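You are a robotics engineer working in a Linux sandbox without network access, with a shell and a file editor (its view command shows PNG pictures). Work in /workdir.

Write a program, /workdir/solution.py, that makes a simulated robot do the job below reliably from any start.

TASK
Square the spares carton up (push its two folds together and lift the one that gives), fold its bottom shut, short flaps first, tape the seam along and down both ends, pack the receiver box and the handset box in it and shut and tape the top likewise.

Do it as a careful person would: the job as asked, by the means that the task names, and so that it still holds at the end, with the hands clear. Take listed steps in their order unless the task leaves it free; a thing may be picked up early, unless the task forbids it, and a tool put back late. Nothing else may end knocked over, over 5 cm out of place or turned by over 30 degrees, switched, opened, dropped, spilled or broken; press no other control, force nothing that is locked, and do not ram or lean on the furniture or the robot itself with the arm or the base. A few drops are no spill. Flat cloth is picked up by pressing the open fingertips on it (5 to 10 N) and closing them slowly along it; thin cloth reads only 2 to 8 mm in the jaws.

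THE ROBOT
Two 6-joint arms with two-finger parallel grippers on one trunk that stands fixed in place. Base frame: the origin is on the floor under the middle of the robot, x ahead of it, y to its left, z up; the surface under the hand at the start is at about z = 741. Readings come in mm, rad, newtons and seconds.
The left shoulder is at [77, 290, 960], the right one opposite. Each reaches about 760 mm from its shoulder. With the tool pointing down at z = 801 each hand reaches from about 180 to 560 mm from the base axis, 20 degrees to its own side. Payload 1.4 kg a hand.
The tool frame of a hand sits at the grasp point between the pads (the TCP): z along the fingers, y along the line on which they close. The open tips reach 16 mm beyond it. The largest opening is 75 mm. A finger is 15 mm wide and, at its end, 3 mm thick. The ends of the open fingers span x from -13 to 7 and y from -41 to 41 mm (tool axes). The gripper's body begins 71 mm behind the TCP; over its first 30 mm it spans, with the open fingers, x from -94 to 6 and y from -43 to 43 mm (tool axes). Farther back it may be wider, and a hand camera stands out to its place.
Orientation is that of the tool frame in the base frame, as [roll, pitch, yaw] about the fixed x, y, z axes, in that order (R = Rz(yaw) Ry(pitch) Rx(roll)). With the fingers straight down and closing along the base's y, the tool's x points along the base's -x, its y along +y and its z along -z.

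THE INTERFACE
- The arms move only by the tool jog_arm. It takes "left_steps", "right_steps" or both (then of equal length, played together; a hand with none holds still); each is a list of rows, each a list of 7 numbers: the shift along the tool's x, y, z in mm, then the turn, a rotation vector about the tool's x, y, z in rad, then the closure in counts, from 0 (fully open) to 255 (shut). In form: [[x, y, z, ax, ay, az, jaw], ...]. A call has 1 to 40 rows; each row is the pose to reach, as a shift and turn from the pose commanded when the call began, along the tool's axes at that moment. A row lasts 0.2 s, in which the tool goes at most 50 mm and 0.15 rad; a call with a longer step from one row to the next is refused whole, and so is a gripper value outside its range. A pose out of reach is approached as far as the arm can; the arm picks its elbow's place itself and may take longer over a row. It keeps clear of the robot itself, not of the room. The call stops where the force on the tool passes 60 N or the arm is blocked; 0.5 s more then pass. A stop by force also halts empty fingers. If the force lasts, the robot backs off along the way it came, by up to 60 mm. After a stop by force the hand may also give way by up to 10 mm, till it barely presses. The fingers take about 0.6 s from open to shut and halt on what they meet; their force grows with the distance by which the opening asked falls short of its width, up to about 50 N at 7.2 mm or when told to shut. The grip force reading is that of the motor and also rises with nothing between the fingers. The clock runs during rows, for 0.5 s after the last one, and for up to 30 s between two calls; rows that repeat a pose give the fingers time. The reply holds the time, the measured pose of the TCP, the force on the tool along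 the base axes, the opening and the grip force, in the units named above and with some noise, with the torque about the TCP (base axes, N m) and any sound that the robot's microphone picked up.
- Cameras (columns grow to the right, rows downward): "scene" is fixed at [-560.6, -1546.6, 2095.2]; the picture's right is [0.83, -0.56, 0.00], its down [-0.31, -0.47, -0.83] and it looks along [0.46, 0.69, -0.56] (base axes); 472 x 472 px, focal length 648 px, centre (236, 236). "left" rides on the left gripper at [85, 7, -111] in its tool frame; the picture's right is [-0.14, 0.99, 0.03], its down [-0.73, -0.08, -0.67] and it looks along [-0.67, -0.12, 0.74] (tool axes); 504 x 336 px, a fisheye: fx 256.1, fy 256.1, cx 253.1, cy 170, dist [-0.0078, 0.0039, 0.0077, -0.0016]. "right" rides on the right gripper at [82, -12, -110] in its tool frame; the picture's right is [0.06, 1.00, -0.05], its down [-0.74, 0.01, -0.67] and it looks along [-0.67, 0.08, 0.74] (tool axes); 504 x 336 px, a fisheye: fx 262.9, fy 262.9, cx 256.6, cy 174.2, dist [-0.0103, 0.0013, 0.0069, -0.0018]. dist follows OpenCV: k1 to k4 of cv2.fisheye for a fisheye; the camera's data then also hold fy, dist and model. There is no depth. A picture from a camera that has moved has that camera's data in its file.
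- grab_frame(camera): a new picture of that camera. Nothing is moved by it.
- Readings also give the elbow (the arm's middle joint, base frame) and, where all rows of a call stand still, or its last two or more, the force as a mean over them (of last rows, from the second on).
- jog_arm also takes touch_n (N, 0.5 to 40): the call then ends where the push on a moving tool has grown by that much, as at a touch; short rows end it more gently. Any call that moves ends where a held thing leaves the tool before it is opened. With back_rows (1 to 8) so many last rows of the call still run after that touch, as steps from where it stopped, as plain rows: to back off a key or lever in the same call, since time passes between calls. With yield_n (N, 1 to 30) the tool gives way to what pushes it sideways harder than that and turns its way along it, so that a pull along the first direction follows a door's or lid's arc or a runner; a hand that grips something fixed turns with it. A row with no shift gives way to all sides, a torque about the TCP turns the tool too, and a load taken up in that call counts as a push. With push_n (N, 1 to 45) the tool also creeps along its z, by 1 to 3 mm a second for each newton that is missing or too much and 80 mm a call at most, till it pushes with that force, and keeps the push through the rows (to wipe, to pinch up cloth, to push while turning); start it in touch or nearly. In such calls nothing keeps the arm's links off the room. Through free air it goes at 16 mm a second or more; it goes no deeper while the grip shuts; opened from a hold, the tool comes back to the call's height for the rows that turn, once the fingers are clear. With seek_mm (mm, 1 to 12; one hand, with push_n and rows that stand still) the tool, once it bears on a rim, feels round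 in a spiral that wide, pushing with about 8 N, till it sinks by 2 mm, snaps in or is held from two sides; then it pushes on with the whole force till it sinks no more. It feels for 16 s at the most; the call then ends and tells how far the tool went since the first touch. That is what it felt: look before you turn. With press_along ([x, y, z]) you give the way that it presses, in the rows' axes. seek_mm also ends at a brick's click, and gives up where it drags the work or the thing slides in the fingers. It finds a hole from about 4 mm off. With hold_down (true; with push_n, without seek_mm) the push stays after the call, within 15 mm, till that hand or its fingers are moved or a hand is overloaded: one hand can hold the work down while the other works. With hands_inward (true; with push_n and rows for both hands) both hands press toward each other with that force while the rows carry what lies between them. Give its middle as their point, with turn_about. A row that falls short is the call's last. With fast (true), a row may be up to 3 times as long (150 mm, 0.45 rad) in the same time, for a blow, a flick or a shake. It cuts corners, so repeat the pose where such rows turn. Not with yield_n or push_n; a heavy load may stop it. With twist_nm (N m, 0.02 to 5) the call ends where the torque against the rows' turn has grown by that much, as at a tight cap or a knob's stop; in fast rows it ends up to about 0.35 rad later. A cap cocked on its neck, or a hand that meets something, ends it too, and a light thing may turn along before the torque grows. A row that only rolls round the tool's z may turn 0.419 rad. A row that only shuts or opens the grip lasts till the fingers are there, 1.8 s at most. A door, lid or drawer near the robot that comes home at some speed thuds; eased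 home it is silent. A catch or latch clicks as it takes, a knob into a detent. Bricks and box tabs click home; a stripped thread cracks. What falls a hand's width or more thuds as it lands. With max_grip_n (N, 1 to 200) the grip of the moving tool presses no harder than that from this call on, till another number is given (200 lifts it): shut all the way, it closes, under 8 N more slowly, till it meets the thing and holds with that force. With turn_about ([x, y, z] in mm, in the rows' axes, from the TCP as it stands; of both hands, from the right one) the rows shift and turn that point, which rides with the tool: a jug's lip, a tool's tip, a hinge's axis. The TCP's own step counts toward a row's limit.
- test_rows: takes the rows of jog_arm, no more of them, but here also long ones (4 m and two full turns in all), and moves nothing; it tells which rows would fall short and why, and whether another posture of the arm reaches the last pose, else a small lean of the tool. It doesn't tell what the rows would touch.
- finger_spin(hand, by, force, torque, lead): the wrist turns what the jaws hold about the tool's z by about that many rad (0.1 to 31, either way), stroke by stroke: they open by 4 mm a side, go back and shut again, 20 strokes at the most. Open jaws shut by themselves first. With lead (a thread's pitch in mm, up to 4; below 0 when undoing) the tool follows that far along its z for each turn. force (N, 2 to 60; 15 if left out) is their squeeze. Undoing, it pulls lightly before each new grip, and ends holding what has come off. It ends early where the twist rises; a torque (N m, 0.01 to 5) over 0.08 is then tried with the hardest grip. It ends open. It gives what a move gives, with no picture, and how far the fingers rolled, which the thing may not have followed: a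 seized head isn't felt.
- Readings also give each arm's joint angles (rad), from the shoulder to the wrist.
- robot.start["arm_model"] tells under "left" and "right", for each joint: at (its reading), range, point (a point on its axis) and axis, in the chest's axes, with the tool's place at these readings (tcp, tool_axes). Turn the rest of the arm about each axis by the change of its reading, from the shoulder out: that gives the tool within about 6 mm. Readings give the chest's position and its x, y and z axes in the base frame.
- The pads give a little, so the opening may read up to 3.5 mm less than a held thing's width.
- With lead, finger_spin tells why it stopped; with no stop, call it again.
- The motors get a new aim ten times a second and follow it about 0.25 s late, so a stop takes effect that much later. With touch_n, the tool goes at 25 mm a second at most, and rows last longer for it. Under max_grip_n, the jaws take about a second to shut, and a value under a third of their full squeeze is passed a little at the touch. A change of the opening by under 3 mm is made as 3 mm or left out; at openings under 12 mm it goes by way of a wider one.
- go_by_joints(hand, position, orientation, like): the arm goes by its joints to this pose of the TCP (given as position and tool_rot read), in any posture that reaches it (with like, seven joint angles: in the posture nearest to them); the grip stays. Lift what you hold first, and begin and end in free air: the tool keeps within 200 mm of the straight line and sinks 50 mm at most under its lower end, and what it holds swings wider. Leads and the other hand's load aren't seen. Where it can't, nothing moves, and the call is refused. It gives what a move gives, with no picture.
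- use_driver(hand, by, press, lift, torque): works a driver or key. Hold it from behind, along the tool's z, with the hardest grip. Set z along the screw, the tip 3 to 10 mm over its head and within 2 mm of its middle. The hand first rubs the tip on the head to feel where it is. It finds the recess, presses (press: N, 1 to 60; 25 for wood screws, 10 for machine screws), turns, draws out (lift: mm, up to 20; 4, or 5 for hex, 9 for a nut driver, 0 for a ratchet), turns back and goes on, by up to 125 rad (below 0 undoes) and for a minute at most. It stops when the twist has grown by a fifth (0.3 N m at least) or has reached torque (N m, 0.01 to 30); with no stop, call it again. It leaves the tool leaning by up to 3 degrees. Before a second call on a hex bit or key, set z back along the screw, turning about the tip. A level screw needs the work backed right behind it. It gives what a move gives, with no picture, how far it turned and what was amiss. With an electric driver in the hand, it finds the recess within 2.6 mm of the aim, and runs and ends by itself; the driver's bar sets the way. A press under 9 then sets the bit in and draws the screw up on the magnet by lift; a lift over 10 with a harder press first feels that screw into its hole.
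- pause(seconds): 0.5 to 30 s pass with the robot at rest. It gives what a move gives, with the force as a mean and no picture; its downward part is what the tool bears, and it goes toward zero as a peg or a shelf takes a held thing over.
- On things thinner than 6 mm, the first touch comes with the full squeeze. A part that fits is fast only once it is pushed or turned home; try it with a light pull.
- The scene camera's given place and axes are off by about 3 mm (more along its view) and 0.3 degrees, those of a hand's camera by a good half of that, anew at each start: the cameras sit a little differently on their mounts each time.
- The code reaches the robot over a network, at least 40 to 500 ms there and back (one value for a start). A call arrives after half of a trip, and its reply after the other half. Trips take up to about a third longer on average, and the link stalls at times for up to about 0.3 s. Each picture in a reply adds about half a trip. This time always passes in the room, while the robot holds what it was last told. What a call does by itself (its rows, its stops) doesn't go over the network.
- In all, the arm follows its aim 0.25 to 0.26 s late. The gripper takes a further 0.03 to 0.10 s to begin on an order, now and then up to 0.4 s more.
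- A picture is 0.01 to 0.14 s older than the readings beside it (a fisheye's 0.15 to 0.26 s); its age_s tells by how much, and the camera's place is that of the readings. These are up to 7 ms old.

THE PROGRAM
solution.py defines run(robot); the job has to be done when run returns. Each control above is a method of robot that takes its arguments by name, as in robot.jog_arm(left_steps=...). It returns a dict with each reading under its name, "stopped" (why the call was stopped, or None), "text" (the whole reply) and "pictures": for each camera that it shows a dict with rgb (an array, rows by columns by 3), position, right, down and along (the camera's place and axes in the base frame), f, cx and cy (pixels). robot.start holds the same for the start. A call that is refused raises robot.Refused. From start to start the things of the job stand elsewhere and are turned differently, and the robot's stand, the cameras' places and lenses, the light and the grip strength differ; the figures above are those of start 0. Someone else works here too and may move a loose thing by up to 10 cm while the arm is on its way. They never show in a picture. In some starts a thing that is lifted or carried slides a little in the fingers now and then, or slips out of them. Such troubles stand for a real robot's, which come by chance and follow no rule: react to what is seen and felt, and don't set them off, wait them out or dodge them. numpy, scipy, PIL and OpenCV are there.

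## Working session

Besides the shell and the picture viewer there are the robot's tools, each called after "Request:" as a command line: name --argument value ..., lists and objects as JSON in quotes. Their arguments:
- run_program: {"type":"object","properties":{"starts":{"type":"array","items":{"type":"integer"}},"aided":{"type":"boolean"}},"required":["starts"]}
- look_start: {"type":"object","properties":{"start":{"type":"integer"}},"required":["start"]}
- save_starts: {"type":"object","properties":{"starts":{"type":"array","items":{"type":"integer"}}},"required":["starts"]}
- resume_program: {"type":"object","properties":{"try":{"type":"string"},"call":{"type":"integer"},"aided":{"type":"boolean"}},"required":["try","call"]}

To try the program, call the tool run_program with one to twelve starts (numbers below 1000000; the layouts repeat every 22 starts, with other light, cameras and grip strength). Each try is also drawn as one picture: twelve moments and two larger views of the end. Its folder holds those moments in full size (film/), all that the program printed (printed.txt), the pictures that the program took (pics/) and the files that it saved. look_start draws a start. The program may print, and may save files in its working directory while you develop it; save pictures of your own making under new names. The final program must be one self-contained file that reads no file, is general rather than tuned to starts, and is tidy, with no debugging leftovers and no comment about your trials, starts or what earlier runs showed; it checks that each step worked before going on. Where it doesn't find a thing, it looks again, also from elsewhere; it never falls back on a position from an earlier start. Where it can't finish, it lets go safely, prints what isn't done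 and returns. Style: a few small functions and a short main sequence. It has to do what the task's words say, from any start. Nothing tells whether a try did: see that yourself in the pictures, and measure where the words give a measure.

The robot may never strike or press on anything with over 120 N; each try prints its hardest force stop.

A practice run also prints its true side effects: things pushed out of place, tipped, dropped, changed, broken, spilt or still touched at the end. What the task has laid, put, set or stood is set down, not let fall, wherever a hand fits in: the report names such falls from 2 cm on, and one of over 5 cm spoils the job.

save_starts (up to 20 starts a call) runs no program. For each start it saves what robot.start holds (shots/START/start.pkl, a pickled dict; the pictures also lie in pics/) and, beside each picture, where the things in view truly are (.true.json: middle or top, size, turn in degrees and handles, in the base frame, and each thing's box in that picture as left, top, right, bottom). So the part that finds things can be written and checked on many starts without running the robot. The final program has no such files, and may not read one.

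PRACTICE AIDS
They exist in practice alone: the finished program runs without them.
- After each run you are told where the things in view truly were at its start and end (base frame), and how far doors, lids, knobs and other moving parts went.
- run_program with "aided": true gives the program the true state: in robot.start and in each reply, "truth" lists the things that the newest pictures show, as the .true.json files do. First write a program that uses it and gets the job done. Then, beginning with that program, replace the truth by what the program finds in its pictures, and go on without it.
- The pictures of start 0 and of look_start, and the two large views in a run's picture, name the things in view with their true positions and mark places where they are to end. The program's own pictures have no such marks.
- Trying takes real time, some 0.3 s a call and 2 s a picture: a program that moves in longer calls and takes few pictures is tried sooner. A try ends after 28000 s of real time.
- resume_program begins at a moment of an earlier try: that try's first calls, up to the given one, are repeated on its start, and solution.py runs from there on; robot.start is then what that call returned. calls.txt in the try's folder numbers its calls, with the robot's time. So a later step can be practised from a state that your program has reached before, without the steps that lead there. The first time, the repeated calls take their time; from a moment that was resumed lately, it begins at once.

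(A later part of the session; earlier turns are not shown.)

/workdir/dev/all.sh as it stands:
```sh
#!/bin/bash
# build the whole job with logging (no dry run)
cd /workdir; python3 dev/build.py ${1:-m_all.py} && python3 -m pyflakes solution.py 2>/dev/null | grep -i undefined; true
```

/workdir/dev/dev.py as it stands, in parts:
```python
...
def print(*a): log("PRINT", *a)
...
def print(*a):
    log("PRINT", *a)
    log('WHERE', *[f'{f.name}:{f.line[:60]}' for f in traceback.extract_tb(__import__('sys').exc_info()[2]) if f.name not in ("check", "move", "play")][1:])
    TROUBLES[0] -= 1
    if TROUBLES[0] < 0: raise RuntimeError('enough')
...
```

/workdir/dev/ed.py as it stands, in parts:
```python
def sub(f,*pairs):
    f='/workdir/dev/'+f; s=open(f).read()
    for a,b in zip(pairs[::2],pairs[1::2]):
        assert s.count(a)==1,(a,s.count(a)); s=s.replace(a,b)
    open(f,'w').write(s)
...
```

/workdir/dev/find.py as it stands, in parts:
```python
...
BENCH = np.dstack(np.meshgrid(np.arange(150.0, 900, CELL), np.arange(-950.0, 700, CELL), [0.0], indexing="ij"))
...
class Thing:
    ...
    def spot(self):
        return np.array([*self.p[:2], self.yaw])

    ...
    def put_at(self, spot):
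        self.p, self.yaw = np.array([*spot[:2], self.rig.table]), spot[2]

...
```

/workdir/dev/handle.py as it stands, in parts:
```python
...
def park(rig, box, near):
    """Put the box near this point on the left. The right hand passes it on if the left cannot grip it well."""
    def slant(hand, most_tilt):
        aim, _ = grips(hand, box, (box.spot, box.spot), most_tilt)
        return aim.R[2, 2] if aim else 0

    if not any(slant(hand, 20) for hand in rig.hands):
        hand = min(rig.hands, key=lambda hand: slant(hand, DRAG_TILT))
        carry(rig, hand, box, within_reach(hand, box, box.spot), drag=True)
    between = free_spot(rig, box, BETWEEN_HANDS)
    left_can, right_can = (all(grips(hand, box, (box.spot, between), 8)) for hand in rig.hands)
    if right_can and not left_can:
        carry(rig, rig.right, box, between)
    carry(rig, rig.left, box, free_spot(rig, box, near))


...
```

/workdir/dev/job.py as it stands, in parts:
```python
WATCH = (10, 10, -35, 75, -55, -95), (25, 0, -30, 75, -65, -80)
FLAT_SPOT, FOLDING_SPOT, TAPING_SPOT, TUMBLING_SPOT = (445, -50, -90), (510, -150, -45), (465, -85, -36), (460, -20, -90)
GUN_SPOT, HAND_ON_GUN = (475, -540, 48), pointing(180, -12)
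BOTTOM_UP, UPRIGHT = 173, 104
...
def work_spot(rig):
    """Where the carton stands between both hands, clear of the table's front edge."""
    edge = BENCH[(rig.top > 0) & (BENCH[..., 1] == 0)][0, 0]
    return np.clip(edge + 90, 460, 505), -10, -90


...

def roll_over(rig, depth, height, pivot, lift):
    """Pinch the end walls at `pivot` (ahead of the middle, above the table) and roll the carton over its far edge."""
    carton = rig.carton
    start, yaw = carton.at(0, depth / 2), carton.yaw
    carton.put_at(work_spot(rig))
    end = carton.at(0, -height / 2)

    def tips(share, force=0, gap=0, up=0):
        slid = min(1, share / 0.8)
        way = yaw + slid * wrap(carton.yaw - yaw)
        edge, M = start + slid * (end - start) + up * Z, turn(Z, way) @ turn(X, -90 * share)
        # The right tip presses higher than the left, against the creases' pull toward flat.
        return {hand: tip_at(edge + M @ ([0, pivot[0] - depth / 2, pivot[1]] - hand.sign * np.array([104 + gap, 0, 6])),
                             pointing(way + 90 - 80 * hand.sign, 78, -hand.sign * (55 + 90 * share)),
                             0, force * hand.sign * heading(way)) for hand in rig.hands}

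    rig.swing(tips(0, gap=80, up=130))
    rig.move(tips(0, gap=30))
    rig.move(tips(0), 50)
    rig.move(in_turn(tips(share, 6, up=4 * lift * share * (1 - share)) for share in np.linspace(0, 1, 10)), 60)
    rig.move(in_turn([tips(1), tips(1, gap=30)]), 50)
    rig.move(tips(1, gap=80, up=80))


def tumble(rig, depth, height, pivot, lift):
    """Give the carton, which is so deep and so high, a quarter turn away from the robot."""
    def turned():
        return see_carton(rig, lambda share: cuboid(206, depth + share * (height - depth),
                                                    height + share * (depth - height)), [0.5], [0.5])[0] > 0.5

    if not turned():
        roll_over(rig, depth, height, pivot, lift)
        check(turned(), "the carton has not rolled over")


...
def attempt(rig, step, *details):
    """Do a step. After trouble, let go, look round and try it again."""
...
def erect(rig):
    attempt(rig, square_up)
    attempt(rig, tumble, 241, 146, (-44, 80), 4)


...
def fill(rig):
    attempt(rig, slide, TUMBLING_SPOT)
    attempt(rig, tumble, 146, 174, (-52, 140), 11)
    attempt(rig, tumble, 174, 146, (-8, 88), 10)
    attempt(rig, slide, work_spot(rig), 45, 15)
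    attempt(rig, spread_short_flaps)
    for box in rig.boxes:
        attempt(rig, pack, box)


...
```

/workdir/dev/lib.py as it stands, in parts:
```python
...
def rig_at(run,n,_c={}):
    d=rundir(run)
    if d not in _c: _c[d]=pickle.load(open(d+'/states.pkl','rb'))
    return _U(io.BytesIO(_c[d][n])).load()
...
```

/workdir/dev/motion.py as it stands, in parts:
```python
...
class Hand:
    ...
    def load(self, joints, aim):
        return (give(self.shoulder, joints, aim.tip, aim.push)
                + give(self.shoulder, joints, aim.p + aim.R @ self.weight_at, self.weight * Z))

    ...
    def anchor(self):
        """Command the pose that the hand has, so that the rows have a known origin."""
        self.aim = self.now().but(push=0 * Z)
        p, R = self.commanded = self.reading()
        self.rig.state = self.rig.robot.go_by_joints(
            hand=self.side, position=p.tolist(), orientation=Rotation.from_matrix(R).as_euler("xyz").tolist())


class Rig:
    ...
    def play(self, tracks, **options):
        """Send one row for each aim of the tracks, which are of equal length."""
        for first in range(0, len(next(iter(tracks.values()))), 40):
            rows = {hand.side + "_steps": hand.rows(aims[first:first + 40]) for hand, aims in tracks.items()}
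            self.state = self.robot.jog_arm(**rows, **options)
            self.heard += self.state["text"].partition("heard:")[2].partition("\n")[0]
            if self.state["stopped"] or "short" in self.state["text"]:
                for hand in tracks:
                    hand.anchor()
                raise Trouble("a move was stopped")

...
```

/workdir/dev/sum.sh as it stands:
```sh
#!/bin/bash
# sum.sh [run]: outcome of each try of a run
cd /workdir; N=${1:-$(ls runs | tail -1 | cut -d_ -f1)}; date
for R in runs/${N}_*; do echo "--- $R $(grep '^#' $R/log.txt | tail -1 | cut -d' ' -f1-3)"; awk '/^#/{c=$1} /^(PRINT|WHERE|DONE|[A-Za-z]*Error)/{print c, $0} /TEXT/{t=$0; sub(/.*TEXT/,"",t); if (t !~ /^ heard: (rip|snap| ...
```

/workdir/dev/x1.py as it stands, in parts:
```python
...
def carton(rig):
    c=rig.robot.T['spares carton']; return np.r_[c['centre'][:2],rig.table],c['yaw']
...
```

```bash
cd /workdir; cat dev/geo.py dev/see.py dev/dev.py dev/m_all.py dev/build.py; cat dev/t28.py; python3 dev/t28.py 094
```

```text
import contextlib
import itertools

import cv2
import numpy as np
from scipy.optimize import differential_evolution
from scipy.sparse import coo_matrix
from scipy.sparse.csgraph import connected_components
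from scipy.spatial.transform import Rotation

X, Y, Z = np.eye(3)


def unit(v):
    return np.asarray(v, float) / np.linalg.norm(v, axis=-1, keepdims=True)


def heading(deg):
    return np.array([np.cos(np.radians(deg)), np.sin(np.radians(deg)), 0.0])


def bearing(v):
    return np.degrees(np.arctan2(v[1], v[0]))


def wrap(deg, period=360):
    return (deg + period / 2) % period - period / 2


def spin(vector):
    """Rotation matrix of a rotation vector (rad)."""
    angle = np.linalg.norm(vector)
    x, y, z = np.asarray(vector) / max(angle, 1e-12)
    k = np.array([[0, -z, y], [z, 0, -x], [-y, x, 0]])
    return np.eye(3) + np.sin(angle) * k + (1 - np.cos(angle)) * k @ k


def turn(axis, deg):
    return spin(np.radians(deg) * np.asarray(axis))


def rotvec(matrix):
    return Rotation.from_matrix(matrix).as_rotvec()


def tool_axes(fingers, closing):
    """Tool orientation with z along `fingers` and y as near to `closing` as can be."""
    z = unit(fingers)
    x = unit(np.cross(closing, z))
    return np.c_[x, np.cross(z, x), z]


def pointing(yaw, pitch=0, roll=0):
    """Fingers raised by `pitch` from straight down toward `yaw`, then rolled about themselves."""
    return turn(Z, yaw) @ turn(Y, -pitch) @ np.diag([-1.0, 1, -1]) @ turn(Z, roll)


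SHOULDER = {"left": (np.array([60.0, 300, 960]), np.eye(3)), "right": (np.array([60.0, -300, 960]), np.eye(3))}
UPPER_ARM, FOREARM, WRIST_LINK = np.array([0, 0, 264.0]), np.array([245.0, 0, 60]), 74.0
WRIST_IN_TOOL = np.array([-44.0, 0, -166.3])
TOOL_ON_FLANGE = np.array([[0, 0, 1.0], [0, 1, 0], [-1, 0, 0]])
JOINT_LIMITS = np.array([[-140, 140], [-88, 118], [-70, 85], [-88, 88], [-88, 88], [-118, 118]])
JOINT_AXES = (Z, Y, Y, Y, Z, X)
JOINT_STIFFNESS = np.array([80e3, 80e3, 80e3, 10e3, 10e3, 10e3])
JOINT_LAG = np.array([0.22, 0.55, 0.5, 0.45, 0.4, 0.3])
JOINT_PLAY = np.array([0.19, 0.03, 0.01, 0.01, 0.04, 0.02])
JOINT_BENDING = 0.07
ROW_LIMITS = 48, 0.14
HAND_BULGES, TRUNK_EDGE = np.array([[85, 0, -111], [-110, 0, -150]]), np.array([170, np.inf, 925])
JOINT_SAG, HAND_MIDDLE = np.array([0, 1.5, 0.42, 0.45, 1.0, 0.35]), np.array([-30.0, 0, -100])


def links(shoulder, joints):
    """Origins and orientations of the six links at these joint angles (deg)."""
    offsets = (0 * X, 20 * X, UPPER_ARM, FOREARM, WRIST_LINK * X, 0 * X)
    (p, R), out = shoulder, []
    for offset, axis, angle in zip(offsets, JOINT_AXES, joints):
        p, R = p + R @ offset, R @ turn(axis, angle)
        out.append((p, R))
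    return out


def forward(shoulder, joints):
    p, R = links(shoulder, joints)[-1]
    R = R @ TOOL_ON_FLANGE
    return p - R @ WRIST_IN_TOOL, R


def inverse(shoulder, p, R):
    """Joint angles (deg) for a tool pose, and by how much (mm) it is out of reach."""
    wrist = (p + R @ WRIST_IN_TOOL - shoulder[0]) @ shoulder[1]
    swing = bearing(wrist)
    M = turn(Z, -swing) @ shoulder[1].T @ R @ TOOL_ON_FLANGE.T
    pitch = np.arctan2(-M[2, 0], M[0, 0])
    yaw, roll = np.arcsin(np.clip(M[1, 0], -1, 1)), np.arctan2(-M[1, 2], M[1, 1])
    out = np.hypot(*wrist[:2]) - 20 - WRIST_LINK * np.cos(pitch)
    up = wrist[2] + WRIST_LINK * np.sin(pitch)
    a, b, c = UPPER_ARM[2], np.linalg.norm(FOREARM), np.hypot(out, up)
    bend = np.arccos(np.clip((c * c - a * a - b * b) / (2 * a * b), -1, 1))
    lift = np.arctan2(out, up) - np.arctan2(b * np.sin(bend), a + b * np.cos(bend))
    elbow = bend - np.arctan2(FOREARM[0], FOREARM[2])
    return np.r_[swing, np.degrees([lift, elbow, pitch - lift - elbow, yaw, roll])], max(0, c - a - b)


class View:
    """A picture of a hand's camera, and where it was taken from."""

    def __init__(self, hand):
        picture = hand.rig.robot.grab_frame(camera=hand.side)["pictures"][hand.side]
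        p, R = hand.reading()
        self.side, self.joints, self.rgb = hand.side, hand.joints_now() - hand.zero, picture["rgb"]
        self.place = R.T @ (picture["position"] - p)
        self.axes = R.T @ np.c_[picture["right"], picture["down"], picture["along"]]
        self.focal, self.centre = np.array([picture["f"], picture["fy"]]), np.array([picture["cx"], picture["cy"]]) - 0.5
        self.lens = np.r_[picture["dist"][::-1], 1]
        self.grid = np.dstack(np.indices(self.rgb.shape[:2])[::-1])
        self.correct(hand)

    def correct(self, hand):
        p, R = forward(hand.shoulder, self.joints + hand.zero)
        self.p, self.R = p + R @ (self.place + hand.mount[:3]), R @ spin(np.radians(hand.mount[3:])) @ self.axes

    def pixels(self, points):
        d = (points - self.p) @ self.R
        across = np.linalg.norm(d[..., :2], axis=-1, keepdims=True) + 1e-9
        angle = np.arctan2(across, d[..., 2:])
        return self.centre + self.focal * d[..., :2] / across * angle * np.polyval(self.lens, np.minimum(angle, 1.4) ** 2)

    def rays(self, pixels):
        """Directions of these pixels in the camera's axes."""
        d = (pixels - self.centre) / self.focal
        angle = radius = np.linalg.norm(d, axis=-1, keepdims=True) + 1e-9
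        for _ in range(4):
            angle = radius / np.polyval(self.lens, angle ** 2)
        return np.concatenate([d / radius * np.sin(angle), np.cos(angle)], -1)

    def sample(self, image, points):
        """The values of an image of this view at a grid of points; 0 outside of it."""
        return cv2.remap(image.astype(np.float32), self.pixels(points).astype(np.float32), None, cv2.INTER_LINEAR)

    def on_fingers(self, pixels):
        """Which of these pixels show the camera's own shut hand."""
        rays = self.rays(pixels) @ self.axes.T
        _, y, z = np.moveaxis(self.place + rays * (15 - self.place[0]) / np.minimum(rays[..., :1], -1e-3), -1, 0)
        return (z < 10) & (abs(y) < np.where(z < -58, 54, 10 - 0.35 * z))


def refine(misfit, start, spread, scales):
    """Robust least squares: small values, of about `spread`, that make the misfits small on ever finer scales."""
    x, firmness = np.array(start, float), np.asarray(spread, float) ** -2
    for scale in scales:
        r = misfit(x)
        J = np.transpose([(misfit(x + 1e-3 * e) - r) / 1e-3 for e in np.eye(len(x))])
        w = (scale + r * r / scale) ** -2
        x = x - np.linalg.solve(J.T * w @ J + np.diag(firmness), J.T @ (w * r) + firmness * x)
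    return x


def features(view):
    grey = cv2.createCLAHE(2, (4, 4)).apply(cv2.cvtColor(view.rgb, cv2.COLOR_RGB2GRAY))
    points, looks = cv2.SIFT_create(1500, contrastThreshold=0.02).detectAndCompute(grey, None)
    if not points:
        return np.zeros((0, 3)), np.zeros((0, 128))
    pixels = np.array([point.pt for point in points]) - 0.25
    free = ~view.on_fingers(pixels)
    return view.rays(pixels)[free], np.sqrt(looks / looks.sum(1, keepdims=True))[free]


def shared_features(views):
    """All features (view number and ray), and the pairs of them that look alike."""
    rays, looks = zip(*map(features, views))
    first, pairs = np.cumsum([0, *map(len, rays)]), []
    for i, j in itertools.combinations(range(len(views)), 2):
        if min(len(rays[i]), len(rays[j])) > 2:
            unlike = 1 - looks[i] @ looks[j].T
            best, two = unlike.argmin(1), np.partition(unlike, 1, axis=1)
            clear = (two[:, 0] < 0.64 * two[:, 1]) & (unlike.argmin(0)[best] == np.arange(len(best)))
            pairs.append([first[i] + np.flatnonzero(clear), first[j] + best[clear]])
    return np.repeat(np.arange(len(views)), np.diff(first)), np.vstack(rays), np.hstack(pairs)


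def crossings(starts, rays, spot):
    """For each ray, the point where all rays to its spot meet best."""
    across = np.eye(3) - rays[:, :, None] * rays[:, None]
    A, b = np.zeros((spot.max() + 1, 3, 3)) + 1e-9 * np.eye(3), np.zeros((spot.max() + 1, 3, 1))
    np.add.at(A, spot, across)
    np.add.at(b, spot, across @ starts[..., None])
    return np.linalg.solve(A, b)[spot, :, 0]


def calibrate(rig, views):
    """Find the joints' zeros and the seats of shoulders and cameras with which the rays to shared spots meet."""
    seen_in, rays, pairs = shared_features(views)
    focal, spread = views[0].focal[0], np.repeat([3, 3, 2, 0.2, 3, 3, 2, 0.2, 3, 0.3], 3)[:-1]

    def cameras(x, which, shift=0):
        for hand, (zero, mount) in zip(rig.hands, x[:24].reshape(2, 2, 6)):
            hand.zero, hand.mount = zero, mount
            hand.shoulder = SHOULDER[hand.side][0] + hand.sign * x[24:27] + shift, turn([*x[27:], 0], hand.sign)
        for view in views:
            view.correct(getattr(rig, view.side))
        return np.array([view.p for view in views])[seen_in[which]], np.array([view.R for view in views])[seen_in[which]]

    def pair_misfit(x):
        (p, q), R = cameras(x, pairs)
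        a, b = np.einsum("knab,knb->kna", R, rays[pairs])
        a_side, b_side = np.cross(q - p, a), np.cross(q - p, b)
        return focal * (a_side * b).sum(1) / np.sqrt((a_side ** 2 + b_side ** 2).sum(1))

    def spot_misfit(x):
        p, R = cameras(x, used)
        to_spot = unit(crossings(p, np.einsum("nab,nb->na", R, rays[used]), spot[used]) - p)
        return focal * (np.einsum("nab,na->nb", R, to_spot) - rays[used]).ravel()

    x = refine(pair_misfit, 0 * spread, np.r_[spread[:24], spread[24:] / 100], np.repeat([20, 8, 3, 1.5], 3))
    pairs = pairs[:, abs(pair_misfit(x)) < 1.5]
    spot = connected_components(coo_matrix((pairs[0] >= 0, tuple(pairs)), (len(rays),) * 2), directed=False)[1]
    used = np.bincount(spot)[spot] > 2
    check(used.sum() > 200, "the hands' pictures do not agree")
    x = refine(spot_misfit, x, spread / 3, [3, 2, 1, 1, 0.5, 0.5, 0.5])
    cameras(x, used)
    # A shift of both arms alike does not show in the pictures: choose it so that readings hold near the work.
    work = [(hand, np.array([430, 100 * hand.sign, 780])) for hand in rig.hands]
    cameras(x, used, np.mean([p - forward(hand.shoulder, hand.true_joints(p, pointing(0)))[0] for hand, p in work], 0))


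SETTLING = 5
SURVEY = [(15, 0, 10, 75, 0, 0), (-15, 30, -50, 75, -35, 10), (-5, 30, -30, 75, -60, -75), (-40, -35, 25, 45, 10, -50),
          (-50, -15, 25, 75, 50, 35), (-50, -30, 15, 75, 30, 100), (-25, 15, -40, 75, -10, 100),
          (-20, 40, -50, 75, 15, 60), (40, -35, 15, 45, -40, 100), (35, -30, 60, 0, -70, 75), (35, 15, 55, -60, -45, 80),
          (-5, 22, 45, -57, -70, -90), (35, -15, 40, 65, -65, 5), (50, 0, 10, 75, 0, 0), (20, 15, -10, 75, 0, 0),
          (-25, 15, -10, 75, 0, 0)]


def posture(hand, joints):
    """The aim that these joint angles give the left hand, or its mirror image for the right."""
    return Aim(*forward(hand.shoulder, np.multiply(joints, [hand.sign, 1, 1, 1, hand.sign, hand.sign])), 0)


def look(rig, postures):
    """The pictures that the empty hands take in these postures."""
    hands, views = [hand for hand in rig.hands if not hand.weight], []
    for joints in postures:
        rig.swing({hand: posture(hand, joints) for hand in hands}, rest=SETTLING)
        views += [View(hand) for hand in hands]
    return views


def survey(rig):
    """Look at the bench from many sides with both hands, and calibrate the arms by these pictures."""
    for hand in rig.hands:
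        hand.anchor()
    views = look(rig, SURVEY)
    calibrate(rig, views)
    for hand in rig.hands:
        hand.aim = hand.now()
    return views


# ---------------- dev only ----------------
import pickle, base64, builtins, traceback
np.set_printoptions(precision=1, suppress=True, linewidth=250)
_f = open('log.txt', 'w')
def log(*a): _f.write(' '.join(map(str, a)) + '\n'); _f.flush()
def _short(n): return n.replace('spares carton', 'c').replace(' flap', '').replace(' bottom', 'B').replace(' top', 'T').replace(' wall','W').replace('c ','').replace('front','f').replace('back','b').replace('left','l').replace('right','r')
def felt(self):
    joints = self.joints(self.aim)
    per_newton = np.transpose([give(self.shoulder, joints, self.aim.tip, axis) for axis in (X, Y, Z)])
    return self.aim.push + np.linalg.lstsq(per_newton, joints - self.joints_now(), rcond=None)[0]
Hand.felt = felt
def print(*a): log("PRINT", *a)
class Spy:
    def __init__(s, robot, n=0):
        s.r, s.n, s.start, s.Refused, s.rig = robot, n, robot.start, robot.Refused, None
        s.T = {t['name']: t for t in robot.start.get('truth', [])}; s.states = {}; s.rec = []
    def __getattr__(s, name):
        def call(**kw):
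            r = getattr(s.r, name)(**kw); s.n += 1
            s.T.update({t['name']: t for t in r.get('truth', [])})
            s.rec.append((s.n, name, {k: v for k, v in r.items() if k != 'pictures'}, {c: {k: v for k, v in p.items() if k != 'rgb'} for c, p in r.get('pictures', {}).items()}))
            who = [f.name for f in traceback.extract_stack()[:-1] if f.name not in ('play', 'move', 'swing', '__init__', '<listcomp>', 'look', 'grasp', 'stroke')][-1]
            o = [f'#{s.n} {who[:12]}', kw.get('camera', '%.0f' % r.get('time', 0))]
            if s.rig is not None:
                if 'left_position' in r:
                    s.rig.state = r
                    for h in (s.rig.left, s.rig.right):
                        if h.side + '_steps' in kw:
                            a = h.now(); o += [h.side[0].upper(), h.aim.tip.round(), 'e', (a.tip - h.aim.tip).round().astype(int), 'w%.0f' % h.width()] + (['f', h.felt().round().astype(int)] if abs(h.felt()).max() > 2 else [])
                s.snap()
            ex = ' | '.join(l for l in r['text'].split('\n') if not l.startswith(('time:', 'left_', 'right_', 'chest ', 'right joints allow', 'left joints allow', 'taken')))
            if ex: o += ['TEXT', ex]
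            if name != 'grab_frame': log(*o)
            t = sorted(f"{_short(t['name'])}={t['now']:.0f}" for t in r.get('truth', []) if 'now' in t and abs(t['now']) > 2 and not (abs(t['now'] - 90) < 1 and 'top' not in t['name']) and 'back wall' not in t['name'])
            t += [f"{t['name'][:3]}{[int(x) for x in t['centre']]}y{t.get('yaw',0):.0f}t{t.get('tilt','')}" for t in r.get('truth', []) if t['name'] in SHOW]
            if t and t != s.__dict__.get('_t'): log('        ', *t); s._t = t
            return r
        return call
    def snap(s):
        rig = s.rig; robot, state = rig.robot, rig.state
        rig.robot, rig.state = None, {k: v for k, v in state.items() if k not in ('pictures', 'truth', 'text')}
        s.states[s.n] = _dumps(rig); rig.robot, rig.state = robot, state
SHOW = ['spares carton']
import io
class _P(pickle.Pickler):
    def persistent_id(s, o):
        return o.__name__ if isinstance(o, type) and globals().get(o.__name__) is o and o.__module__ == __name__ else None
class _U(pickle.Unpickler):
    def persistent_load(s, n): return globals()[n]
def _dumps(o):
    b = io.BytesIO(); _P(b).dump(o); return b.getvalue()
def keep(name, o): open(name + '.pk', 'wb').write(_dumps(o))
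def run(robot):
    spy = Spy(robot, RESUME_N)
    try:
        if RESUME:
            rig = _U(io.BytesIO(base64.b64decode(RESUME))).load(); rig.robot = spy
        else:
            rig = Rig(spy)
        spy.rig = rig
        main(rig)
    except Exception:
        log(traceback.format_exc())
    if spy.rig is not None: spy.snap()
    pickle.dump(spy.states, open('states.pkl', 'wb')); pickle.dump(spy.rec, open('rec.pkl', 'wb'))
def true_carton(T):
    """centre of the walls' box and yaw from the truth"""
    W = [T.get('spares carton' + n) for n in (' left wall', ' right wall')]
    a, b = (np.array(w['centre']) for w in W); return (a + b) / 2, bearing(b - a)
def report(rig, thing):
    T = rig.robot.T
    try:
        if thing.name == 'carton': c, yaw = true_carton(T)
        else: t = T[thing.name.replace('tape', 'blue tape')]; c, yaw = t['centre'], t['yaw']
        log('   SEEN', thing.name, thing.p[:2], '%.1f' % thing.yaw, 'err', (thing.p - c)[:2], '%.1f' % wrap(thing.yaw - yaw, 180), 'clarity %.2f' % thing.clarity)
    except (KeyError, TypeError): log('   SEEN', thing.name, thing.p[:2], '%.1f' % thing.yaw, 'clarity %.2f' % thing.clarity)
_locate = Thing.locate
def _loc(self, views, within=(30, 30, 15), shape=None, sizes=(), spread=()):
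    if DRY:
        if shape: self.solids = shape(*sizes)
        return list(sizes)
    r = _locate(self, views, within, shape, sizes, spread); report(self.rig, self)
    if r: log('   SIZES', np.array(r))
    if len(views) < 5:
        I = []
        for v in views:
            im = v.rgb.copy()
            for s in placed(self.solids, *self.p, self.yaw):
                P = np.vstack([np.linspace(a, b, 12) for a in s for b in s])
                cv2.polylines(im, [cv2.convexHull(np.int32(v.pixels(P) * 16))], True, (255, 0, 0), 1, cv2.LINE_AA, 4)
            I.append(im)
        cv2.imwrite('fit_%03d.png' % self.rig.robot.n, np.hstack(I)[..., ::-1])
    return r
Thing.locate = _loc
DRY = False
_check = check
def check(holds, trouble):
    if not DRY: _check(holds, trouble)
def peek(rig, c='scene'): rig.robot.grab_frame(camera=c)
def tr(rig):
    if DRY or not rig.robot.T: return
    t = rig.robot.T['blue tape gun']; c = np.array(t['centre']); h = np.array(t['handles'][0]) - c; a = rig.right.now()
    G = a.R @ HAND_ON_GUN.T; e = np.cross(unit(G @ [-94, -17, 0]), unit(h)); p = c + spin(e) @ G @ [142, -51, 0]
    t = rig.robot.T['spares carton']; C = turn(Z, t['yaw'])
    log('   ROLLER in carton', ((p - t['centre']) @ C - 70 * Y * (1 if t['centre'][2] > 825 else -1))[:2].round(), 'z %.0f' % (p[2] - t['centre'][2] - 53), 'in gun', ((p - a.p) @ G - ROLLER + GUN_GRIP).round())
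TROUBLES = [7]
def print(*a):
    log("PRINT", *a)
    log('WHERE', *[f'{f.name}:{f.line[:60]}' for f in traceback.extract_tb(__import__('sys').exc_info()[2]) if f.name not in ("check", "move", "play")][1:])
    TROUBLES[0] -= 1
    if TROUBLES[0] < 0: raise RuntimeError('enough')
_let_go = let_go
def let_go(rig): peek(rig); _let_go(rig)
_rih = seat_of_gun
def seat_of_gun(rig):
    if DRY: return 0 * Z
    r = _rih(rig); log('   SEAT', r); return r
def job(rig, first=0):
    for name in list(JOB)[first:]:
        log('==', name); JOB[name](rig)
    peek(rig); log('DONE')
LAYOUTS = [[463, -87], [530, -70], [493, -110], [496, -247], [360, -103], [544, -252], [492, -257], [390, -77], [463, -204], [450, -85], [491, -192], [513, -141], [524, -95], [424, -281], [425, -78], [449, -185], [378, -114], [468, -112], [400, -87], [430, 17], [493, -108], [469, -154]]
def layout(rig):
    c = [t['centre'][:2] for t in rig.robot.start.get('truth', []) if t['name'] == 'spares carton']
    return np.linalg.norm(np.subtract(LAYOUTS, c), axis=1).argmin() if c else None
def inject(trouble, nth=1):
    """make the nth check with this text fail"""
    global check
    old, seen = check, []
    def check(holds, text):
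        if trouble in text: seen.append(1)
        old(holds and not (trouble in text and len(seen) == nth), text)
def main(rig): job(rig)
SHOW+=['receiver box','handset box','blue tape gun']
#!/usr/bin/env python3
"""build.py main.py [try call]"""
import sys,pickle,base64,glob,os
os.chdir('/workdir/dev')
parts=[p for p in open('PARTS').read().split()]
src=''.join(open(p).read() for p in parts)+open('dev.py').read()
if len(sys.argv)>2:
    d=glob.glob(f'../runs/{sys.argv[2]}*')[0]; n=int(sys.argv[3])
    st=pickle.load(open(d+'/states.pkl','rb'))[n]
    src+=f'RESUME_N={n}\nRESUME={base64.b64encode(st)!r}\n'
else: src+='RESUME_N=0\nRESUME=None\n'
src+=open(sys.argv[1]).read()
compile(src,'solution.py','exec'); open('../solution.py','w').write(src)
"""where the boxes end in the carton (v), and off at the descents"""
from lib import *
import re
for d in sorted(sum((glob.glob(f'/workdir/runs/{a}_*') for a in sys.argv[1:]),[])):
    L=open(d+'/log.txt').read().split('\n'); rec=pickle.load(open(d+'/rec.pkl','rb')); r=d.split('/')[-1]
    calls=[int(l.split()[0][1:]) for l in L if re.match(r'#\d+ lay_in',l)]; out=[]; T={}
    for k,name,rr,p in rec:
        now={t['name']:t for t in rr.get('truth',[])}; T.update(now)
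        if k in calls:
            rig=rig_at(r,k); h=rig.left
            if h.aim.p[2]<rig.table+50:
                c=T['spares carton']; C=turn(Z,c['yaw']); mid=c['centre']-70*C[:,1]
                if h.weight: out.append(f"| at {rig.carton.spot.round()} lean {np.degrees(np.arcsin(h.now().R[:,2]@C[:,1])):.0f} e{((h.now().p-h.aim.p)@C).round().astype(int)} t{c['tilt']}")
                else: out.append(' '.join(f"{n[0]}{((now[n]['centre']-mid)@C)[:2].round().astype(int)}" for n in ('receiver box','handset box') if n in now and np.linalg.norm((now[n]['centre']-mid)[:2])<90))
    print(r[2:3]+r[9:],*out[:4])
421 | at [467.  -9. -91.] lean -13 e[6 1 6] t90 r[ 18 -27] | at [454.  -8. -91.] lean 15 e[3 0 5] t90 r[ 17 -37] h[14 38]
425 | at [493. -13. -89.] lean -6 e[ 4  4 10] t90 r[ 20 -22] | at [488. -14. -92.] lean 15 e[  2 -16  16] t89 | at [493. -13. -94.] lean 14 e[  3 -17  16] t88
447 | at [497. -11. -86.] lean -6 e[ 5  4 17] t90 r[ 22 -24] | at [486. -17. -92.] lean 18 e[ 3  0 43] t74 | at [495. -16. -93.] lean 18 e[ 5 -7 29] t79
450 | at [479.  -9. -86.] lean -9 e[5 2 9] t90 r[ 22 -24] | at [466.  -9. -86.] lean 15 e[ 5  0 15] t90 r[ 23 -33] h[18 40]
466 | at [470. -14. -89.] lean -14 e[3 1 5] t90 r[ 20 -34] | at [454. -11. -86.] lean 16 e[2 0 4] t90 r[ 19 -36] h[20 38]
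468 | at [468.  -9. -91.] lean -14 e[3 3 5] t90 r[ 18 -33] | at [452.  -6. -90.] lean 16 e[2 3 6] t90 r[ 19 -39] h[12 36]
469 | at [495. -14. -86.] lean -6 e[ 4  1 15] t90 r[ 27 -22] | at [483. -13. -88.] lean 16 e[ 3 -1 17] t90 r[ 29 -31] h[18 40]
471
472 | at [487.  -9. -87.] lean -9 e[4 3 9] t90 r[ 20 -25] | at [471.  -7. -86.] lean 15 e[ 6  4 15] t90 r[ 23 -40] h[14 38]
473 | at [468. -12. -88.] lean -12 e[4 3 8] t94 r[ 25 -33] | at [451.  -9. -87.] lean 15 e[2 0 7] t90 r[ 24 -34] h[18 38]
475 | at [470.  -8. -89.] lean -15 e[3 2 6] t90 r[ 17 -35] | at [455.  -7. -87.] lean 16 e[3 3 7] t90 r[ 17 -36] h[14 41]
481 | at [446. -12. -78.] lean -14 e[3 2 6] t94 r[ 15 -33] | at [440. -11. -77.] lean 15 e[ 2 -3  7] t88 r[ 15 -38] h[12 37]
```

```bash
cd /workdir/dev; cat lib.py; cat t27.py; cat > t29.py <<'E'
from lib import *
for d in sorted(glob.glob('/workdir/runs/094_*')):
    r=d.split('/')[-1]; st=pickle.load(open(d+'/states.pkl','rb')); k=max(st)
    rig=rig_at(r,k)
    print(r,[BENCH[(rig.top>0)&(BENCH[...,1]==y)][0,0] for y in (-200,-100,0,100,200)])
E
python3 t29.py
```

```text
"""all parts as one module, for offline tests"""
import os,sys,pickle,glob,time
for _p in open('/workdir/dev/PARTS').read().split(): exec(compile(open('/workdir/dev/'+_p).read(),'/workdir/dev/'+_p,'exec'))
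np.set_printoptions(precision=1,suppress=True,linewidth=220)
def save(f,rgb): cv2.imwrite(f,np.ascontiguousarray(rgb[...,::-1]))
def sheet(I,cols,f='/workdir/v/a.png'):
    I=[np.dstack([i]*3) if i.ndim==2 else i for i in I]; I=I+[0*I[0]]*(-len(I)%cols); save(f,np.vstack([np.hstack(I[i:i+cols]) for i in range(0,len(I),cols)]).astype(np.uint8))
class _U(pickle.Unpickler):
    def persistent_load(s, n): return globals()[n]
def kept(f): return _U(open(glob.glob(f if f[0]=='/' else '/workdir/runs/'+f)[0],'rb')).load()
import io
def rundir(run): return sorted(glob.glob(f'/workdir/runs/{run}*'))[0]
def rig_at(run,n,_c={}):
    d=rundir(run)
    if d not in _c: _c[d]=pickle.load(open(d+'/states.pkl','rb'))
    return _U(io.BytesIO(_c[d][n])).load()
def views_of(run):
    """{call: View} with .T (truth so far) and .rig"""
    d=rundir(run); out={}; T={}; files={s:[f for f in sorted(glob.glob(f'{d}/pics/*_{s}.png'),key=lambda f:int(f.split('/')[-1].split('_')[0]))] for s in('left','right')}
    rec=pickle.load(open(d+'/rec.pkl','rb'))
    for s in files: k=sum(s in p for *_,p in rec); files[s]=files[s][len(files[s])-k:]
    for n,name,r,p in rec:
        T={**T,**{t['name']:t for t in r.get('truth',[])}}
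        for s in files:
            if s in p:
                p[s]['rgb']=cv2.imread(files[s].pop(0))[...,::-1].copy(); rig=rig_at(run,n)
                rig.robot=type('F',(),dict(grab_frame=lambda self,camera:dict(pictures=p)))(); v=out[n]=View(getattr(rig,s)); v.T=T; rig.robot=None; v.rig=rig
    return out
def surveyed(run,n=None):
    """calibrated survey views, truth, rig"""
    V=views_of(run); vs=list(V.values())[:2*len(SURVEY)]; rig=rig_at(run,n or list(V)[2*len(SURVEY)-1]+1)
    for v in vs: v.correct(getattr(rig,v.side))
    return vs,vs[-1].T,rig
"""shove plans and reach of the steps for work spots farther out"""
from lib import *
import lib
def fake(rig):
    Rig.play=lambda s,tracks,**o:[h.rows(a) for h,a in tracks.items()]
    Hand.joints_now=lambda s:s.joints(s.aim); Hand.width=lambda s:3
lib.check=lambda *a:None; lib.see_carton=lambda rig,*a:[0,0,0]; lib.see_flaps=lambda *a:[0,0,0]; lib.take=lambda *a:None; lib.park=lambda *a:None
_e=Hand.eased; EZ=[0]
def eased(s,a,room=4):
    b=_e(s,a,room); EZ[0]=max(EZ[0],round(np.degrees(np.linalg.norm(rotvec(a.R.T@b.R))))); return b
Hand.eased=eased
for x in (460,475,490,505):
    W=np.array([x,-10,-90]); lib.work_spot=lambda r:W; out=[]
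    def tr(name,f,spot=W,solids=None):
        rig=rig_at('091_start47',232); fake(rig); rig.left.aim=posture(rig.left,ASIDE).shifted(-150*Z); rig.carton.put_at(spot); EZ[0]=0
        if solids: rig.carton.solids=solids
        try: f(rig); out.append(f'{name}:{EZ[0]}')
        except Trouble as t: out.append(f'{name}:FAIL')
    def sl(rig):
        for _ in range(5):
            if rig.carton.is_at(TUMBLING_SPOT): break
            shove(rig,TUMBLING_SPOT); out.append(str(rig.carton.spot.round())+str([round(np.degrees(np.arccos(-h.aim.R[2,2]))) for h in rig.hands])+str(((rig.left.aim.tip-rig.carton.p)@turn(Z,rig.carton.yaw))[:2].round()))
    tr('slide',sl,(475,-99,-36))
    tr('t1',lambda r:roll_over(r,241,146,(-44,80),4),(440,10,-90)); tr('t2',lambda r:roll_over(r,146,174,(-52,140),11)); tr('t3',lambda r:roll_over(r,174,146,(-8,88),10))
    for sp in ((460,-20,-90),(460,-40,-80),(460,-20,-85)): tr(f't2@{sp}',lambda r:roll_over(r,146,174,(-52,140),11),sp)
    for top in (173,104): tr('short',lambda r:fold_short_flaps(r,top)); tr('long',lambda r:fold_long_flap(r,top,0))
    tr('spread',spread_short_flaps);tr('spreadL',lambda r:spread_long_flaps(r,104)); tr('pack',lambda r:lay_in(r,r.boxes[0],-1)); tr('pack',lambda r:lay_in(r,r.boxes[0],1))
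    print(x,*out)
094_start21 [np.float64(225.0), np.float64(230.0), np.float64(230.0), np.float64(235.0), np.float64(240.0)]
094_start25 [np.float64(370.0), np.float64(385.0), np.float64(400.0), np.float64(410.0), np.float64(425.0)]
094_start47 [np.float64(370.0), np.float64(385.0), np.float64(400.0), np.float64(415.0), np.float64(425.0)]
094_start50 [np.float64(365.0), np.float64(375.0), np.float64(380.0), np.float64(390.0), np.float64(400.0)]
094_start66 [np.float64(230.0), np.float64(220.0), np.float64(210.0), np.float64(200.0), np.float64(190.0)]
094_start68 [np.float64(260.0), np.float64(255.0), np.float64(250.0), np.float64(245.0), np.float64(240.0)]
094_start69 [np.float64(370.0), np.float64(385.0), np.float64(395.0), np.float64(410.0), np.float64(425.0)]
094_start71 [np.float64(330.0), np.float64(340.0), np.float64(345.0), np.float64(355.0), np.float64(360.0)]
094_start72 [np.float64(370.0), np.float64(380.0), np.float64(385.0), np.float64(395.0), np.float64(400.0)]
094_start73 [np.float64(270.0), np.float64(275.0), np.float64(280.0), np.float64(285.0), np.float64(290.0)]
094_start75 [np.float64(150.0), np.float64(150.0), np.float64(150.0), np.float64(150.0), np.float64(150.0)]
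094_start81 [np.float64(280.0), np.float64(280.0), np.float64(275.0), np.float64(270.0), np.float64(270.0)]
```

```bash
cd /workdir; dev/sum.sh 094 | grep -v "stops so far: [0-9]*, the hardest at [0-9]* N$" | cut -c1-160 | head -120
```

```text
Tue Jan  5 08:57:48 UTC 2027
--- runs/094_start21 #603 release 1530
#321 lay_in  stopped in row 6 (left hand): the held thing left the tool; the commanded pose is now the measured one
#322 PRINT Trouble: a move was stopped.
#322 WHERE pack:lay_in(rig, box, 2 * before - 1) lay_in:rig.move({left: left.aim.shifted(210 * Z)})
#477 PRINT Trouble: the tape gun has slipped in the fingers.
#477 WHERE tape:lay_tape(rig, top, seat) lay_tape:check(np.linalg.norm(slip) < 3.2, "the tape gun has slipped 
#603 DONE
--- runs/094_start25 #752 lay_in 1823
#271 PRINT Trouble: the carton does not slide.
#271 WHERE slide:raise Trouble("the carton does not slide")
#449 PRINT Trouble: the handset box does not go in.
#449 WHERE pack:lay_in(rig, box, 2 * before - 1) lay_in:raise Trouble(f"the {box.name} does not go in")
#525 PRINT Trouble: the handset box does not go in.
#525 WHERE pack:lay_in(rig, box, 2 * before - 1) lay_in:raise Trouble(f"the {box.name} does not go in")
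#601 PRINT Trouble: the handset box does not go in.
#601 WHERE pack:lay_in(rig, box, 2 * before - 1) lay_in:raise Trouble(f"the {box.name} does not go in")
#676 PRINT Trouble: the handset box does not go in.
#676 WHERE pack:lay_in(rig, box, 2 * before - 1) lay_in:raise Trouble(f"the {box.name} does not go in")
#752 PRINT Trouble: the handset box does not go in.
#752 WHERE pack:lay_in(rig, box, 2 * before - 1) lay_in:raise Trouble(f"the {box.name} does not go in")
--- runs/094_start47 #626 lay_in 1401
#336 PRINT Trouble: the handset box does not go in.
#336 WHERE pack:lay_in(rig, box, 2 * before - 1) lay_in:raise Trouble(f"the {box.name} does not go in")
#412 PRINT Trouble: the handset box does not go in.
#412 WHERE pack:lay_in(rig, box, 2 * before - 1) lay_in:raise Trouble(f"the {box.name} does not go in")
#488 PRINT Trouble: the handset box does not go in.
#488 WHERE pack:lay_in(rig, box, 2 * before - 1) lay_in:raise Trouble(f"the {box.name} does not go in")
#555 PRINT Trouble: the fingers do not get round the handset box.
#555 WHERE pack:lay_in(rig, box, 2 * before - 1) lay_in:take(rig, left, box, grip) take:check(hand.off() < 15, f"the fingers do not get round the {t
#626 PRINT Trouble: the handset box does not go in.
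#626 WHERE pack:lay_in(rig, box, 2 * before - 1) lay_in:raise Trouble(f"the {box.name} does not go in")
--- runs/094_start50 #485 release 1495
#485 DONE
--- runs/094_start66 #441 release 1205
#441 DONE
--- runs/094_start68 #446 release 1214
#446 DONE
--- runs/094_start69 #453 release 1245
#453 DONE
--- runs/094_start71 #526 take 1137
#57 carry  stopped in row 4 (left hand): the held thing left the tool; the commanded pose is now the measured one
#58 PRINT Trouble: a move was stopped.
#58 WHERE park:carry(rig, rig.left, box, free_spot(rig, box, near)) carry:rig.move({hand: hand.aim.shifted(70 * Z)})
#123 carry  stopped in row 4 (left hand): the held thing left the tool; the commanded pose is now the measured one
#124 PRINT Trouble: a move was stopped.
#124 WHERE park:carry(rig, rig.left, box, free_spot(rig, box, near)) carry:rig.move({hand: hand.aim.shifted(70 * Z)})
#189 carry  stopped in row 4 (left hand): the held thing left the tool; the commanded pose is now the measured one
#190 PRINT Trouble: a move was stopped.
#190 WHERE park:carry(rig, rig.left, box, free_spot(rig, box, near)) carry:rig.move({hand: hand.aim.shifted(70 * Z)})
#255 carry  stopped in row 4 (left hand): the held thing left the tool; the commanded pose is now the measured one
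#256 PRINT Trouble: a move was stopped.
#256 WHERE park:carry(rig, rig.left, box, free_spot(rig, box, near)) carry:rig.move({hand: hand.aim.shifted(70 * Z)})
#352 PRINT Trouble: the fingers do not get round the tape gun.
#352 WHERE move_gun:carry(rig, right, gun, within_reach(right, gun, spot)) carry:take(rig, hand, thing, lambda: aims()[0]) take:check(hand.off() < 15, f"the fin
#410 PRINT Trouble: the fingers do not get round the tape gun.
#410 WHERE move_gun:carry(rig, right, gun, within_reach(right, gun, spot)) carry:take(rig, hand, thing, lambda: aims()[0]) take:check(hand.off() < 15, f"the fin
#468 PRINT Trouble: the fingers do not get round the tape gun.
#468 WHERE move_gun:carry(rig, right, gun, within_reach(right, gun, spot)) carry:take(rig, hand, thing, lambda: aims()[0]) take:check(hand.off() < 15, f"the fin
#526 PRINT Trouble: the fingers do not get round the tape gun.
#526 WHERE move_gun:carry(rig, right, gun, within_reach(right, gun, spot)) carry:take(rig, hand, thing, lambda: aims()[0]) take:check(hand.off() < 15, f"the fin
#526 RuntimeError: enough
--- runs/094_start72 #485 release 1445
#485 DONE
--- runs/094_start73 #604 release 1643
#203 PRINT Trouble: the tape gun has slipped in the fingers.
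#203 WHERE tape:lay_tape(rig, top, seat) lay_tape:check(np.linalg.norm(slip) < 3.2, "the tape gun has slipped 
#478 PRINT Trouble: the tape gun has slipped in the fingers.
#478 WHERE tape:lay_tape(rig, top, seat) lay_tape:check(np.linalg.norm(slip) < 3.2, "the tape gun has slipped 
#604 DONE
--- runs/094_start75 #441 release 1257
#441 DONE
--- runs/094_start81 #498 release 1376
#67 PRINT Trouble: the fingers do not get round the handset box.
#67 WHERE park:carry(rig, rig.left, box, free_spot(rig, box, near)) carry:take(rig, hand, thing, lambda: aims()[0]) take:check(hand.off() < 15, f"the fingers do
#498 DONE
```

```bash
cd /workdir/dev; cat ed.py; python3 - <<'E'
from ed import *
sub('motion.py','''                for hand in tracks:
                    hand.anchor()''','''                for hand in self.hands:
                    hand.anchor()''')
sub('handle.py','if not any(slant(hand, 20) for hand in rig.hands):','if not any(slant(hand, 12) for hand in rig.hands):')
sub('job.py','''FLAT_SPOT, FOLDING_SPOT, TAPING_SPOT, TUMBLING_SPOT = (445, -50, -90), (510, -150, -45), (465, -85, -36), (460, -20, -90)
''','''FLAT_SPOT, FOLDING_SPOT, TAPING_SPOT = (445, -50, -90), (510, -150, -45), (465, -85, -36)
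TUMBLING_SPOT, PACKING_SPOT = (460, -20, -90), (458, 5, -90)
''',
'def roll_over(rig, depth, height, pivot, lift):','def roll_over(rig, spot, depth, height, pivot, lift):',
'''    carton.put_at(work_spot(rig))
    end =''','''    carton.put_at(spot)
    end =''',
'def tumble(rig, depth, height, pivot, lift):','def tumble(rig, spot, depth, height, pivot, lift):',
'''a quarter turn away from the robot."""''','''a quarter turn away from the robot that ends at the spot."""''',
'roll_over(rig, depth, height, pivot, lift)\n','roll_over(rig, spot, depth, height, pivot, lift)\n',
'attempt(rig, tumble, 241,','attempt(rig, tumble, work_spot(rig), 241,',
'attempt(rig, tumble, 146,','attempt(rig, tumble, TUMBLING_SPOT, 146,',
'attempt(rig, tumble, 174,','attempt(rig, tumble, PACKING_SPOT, 174,',
'attempt(rig, slide, work_spot(rig), 45, 15)','attempt(rig, slide, PACKING_SPOT, 40, 15)')
E
sed -i 's/attempt(rig, tumble, TUMBLING_SPOT, 146,/attempt(rig, tumble, PACKING_SPOT, 146,/' job.py; grep -n "tumble" job.py; cd ..; dev/all.sh
```

```text
def sub(f,*pairs):
    f='/workdir/dev/'+f; s=open(f).read()
    for a,b in zip(pairs[::2],pairs[1::2]):
        assert s.count(a)==1,(a,s.count(a)); s=s.replace(a,b)
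    open(f,'w').write(s)
def between(f,a,b,new):
    f='/workdir/dev/'+f; s=open(f).read(); assert s.count(a)==1,(a,s.count(a)); i=s.index(a); j=s.index(b,i+1) if b else len(s)
    open(f,'w').write(s[:i]+new+s[j:])
179:def tumble(rig, spot, depth, height, pivot, lift):
445:    attempt(rig, tumble, work_spot(rig), 241, 146, (-44, 80), 4)
455:    attempt(rig, tumble, PACKING_SPOT, 146, 174, (-52, 140), 11)
456:    attempt(rig, tumble, PACKING_SPOT, 174, 146, (-8, 88), 10)
```

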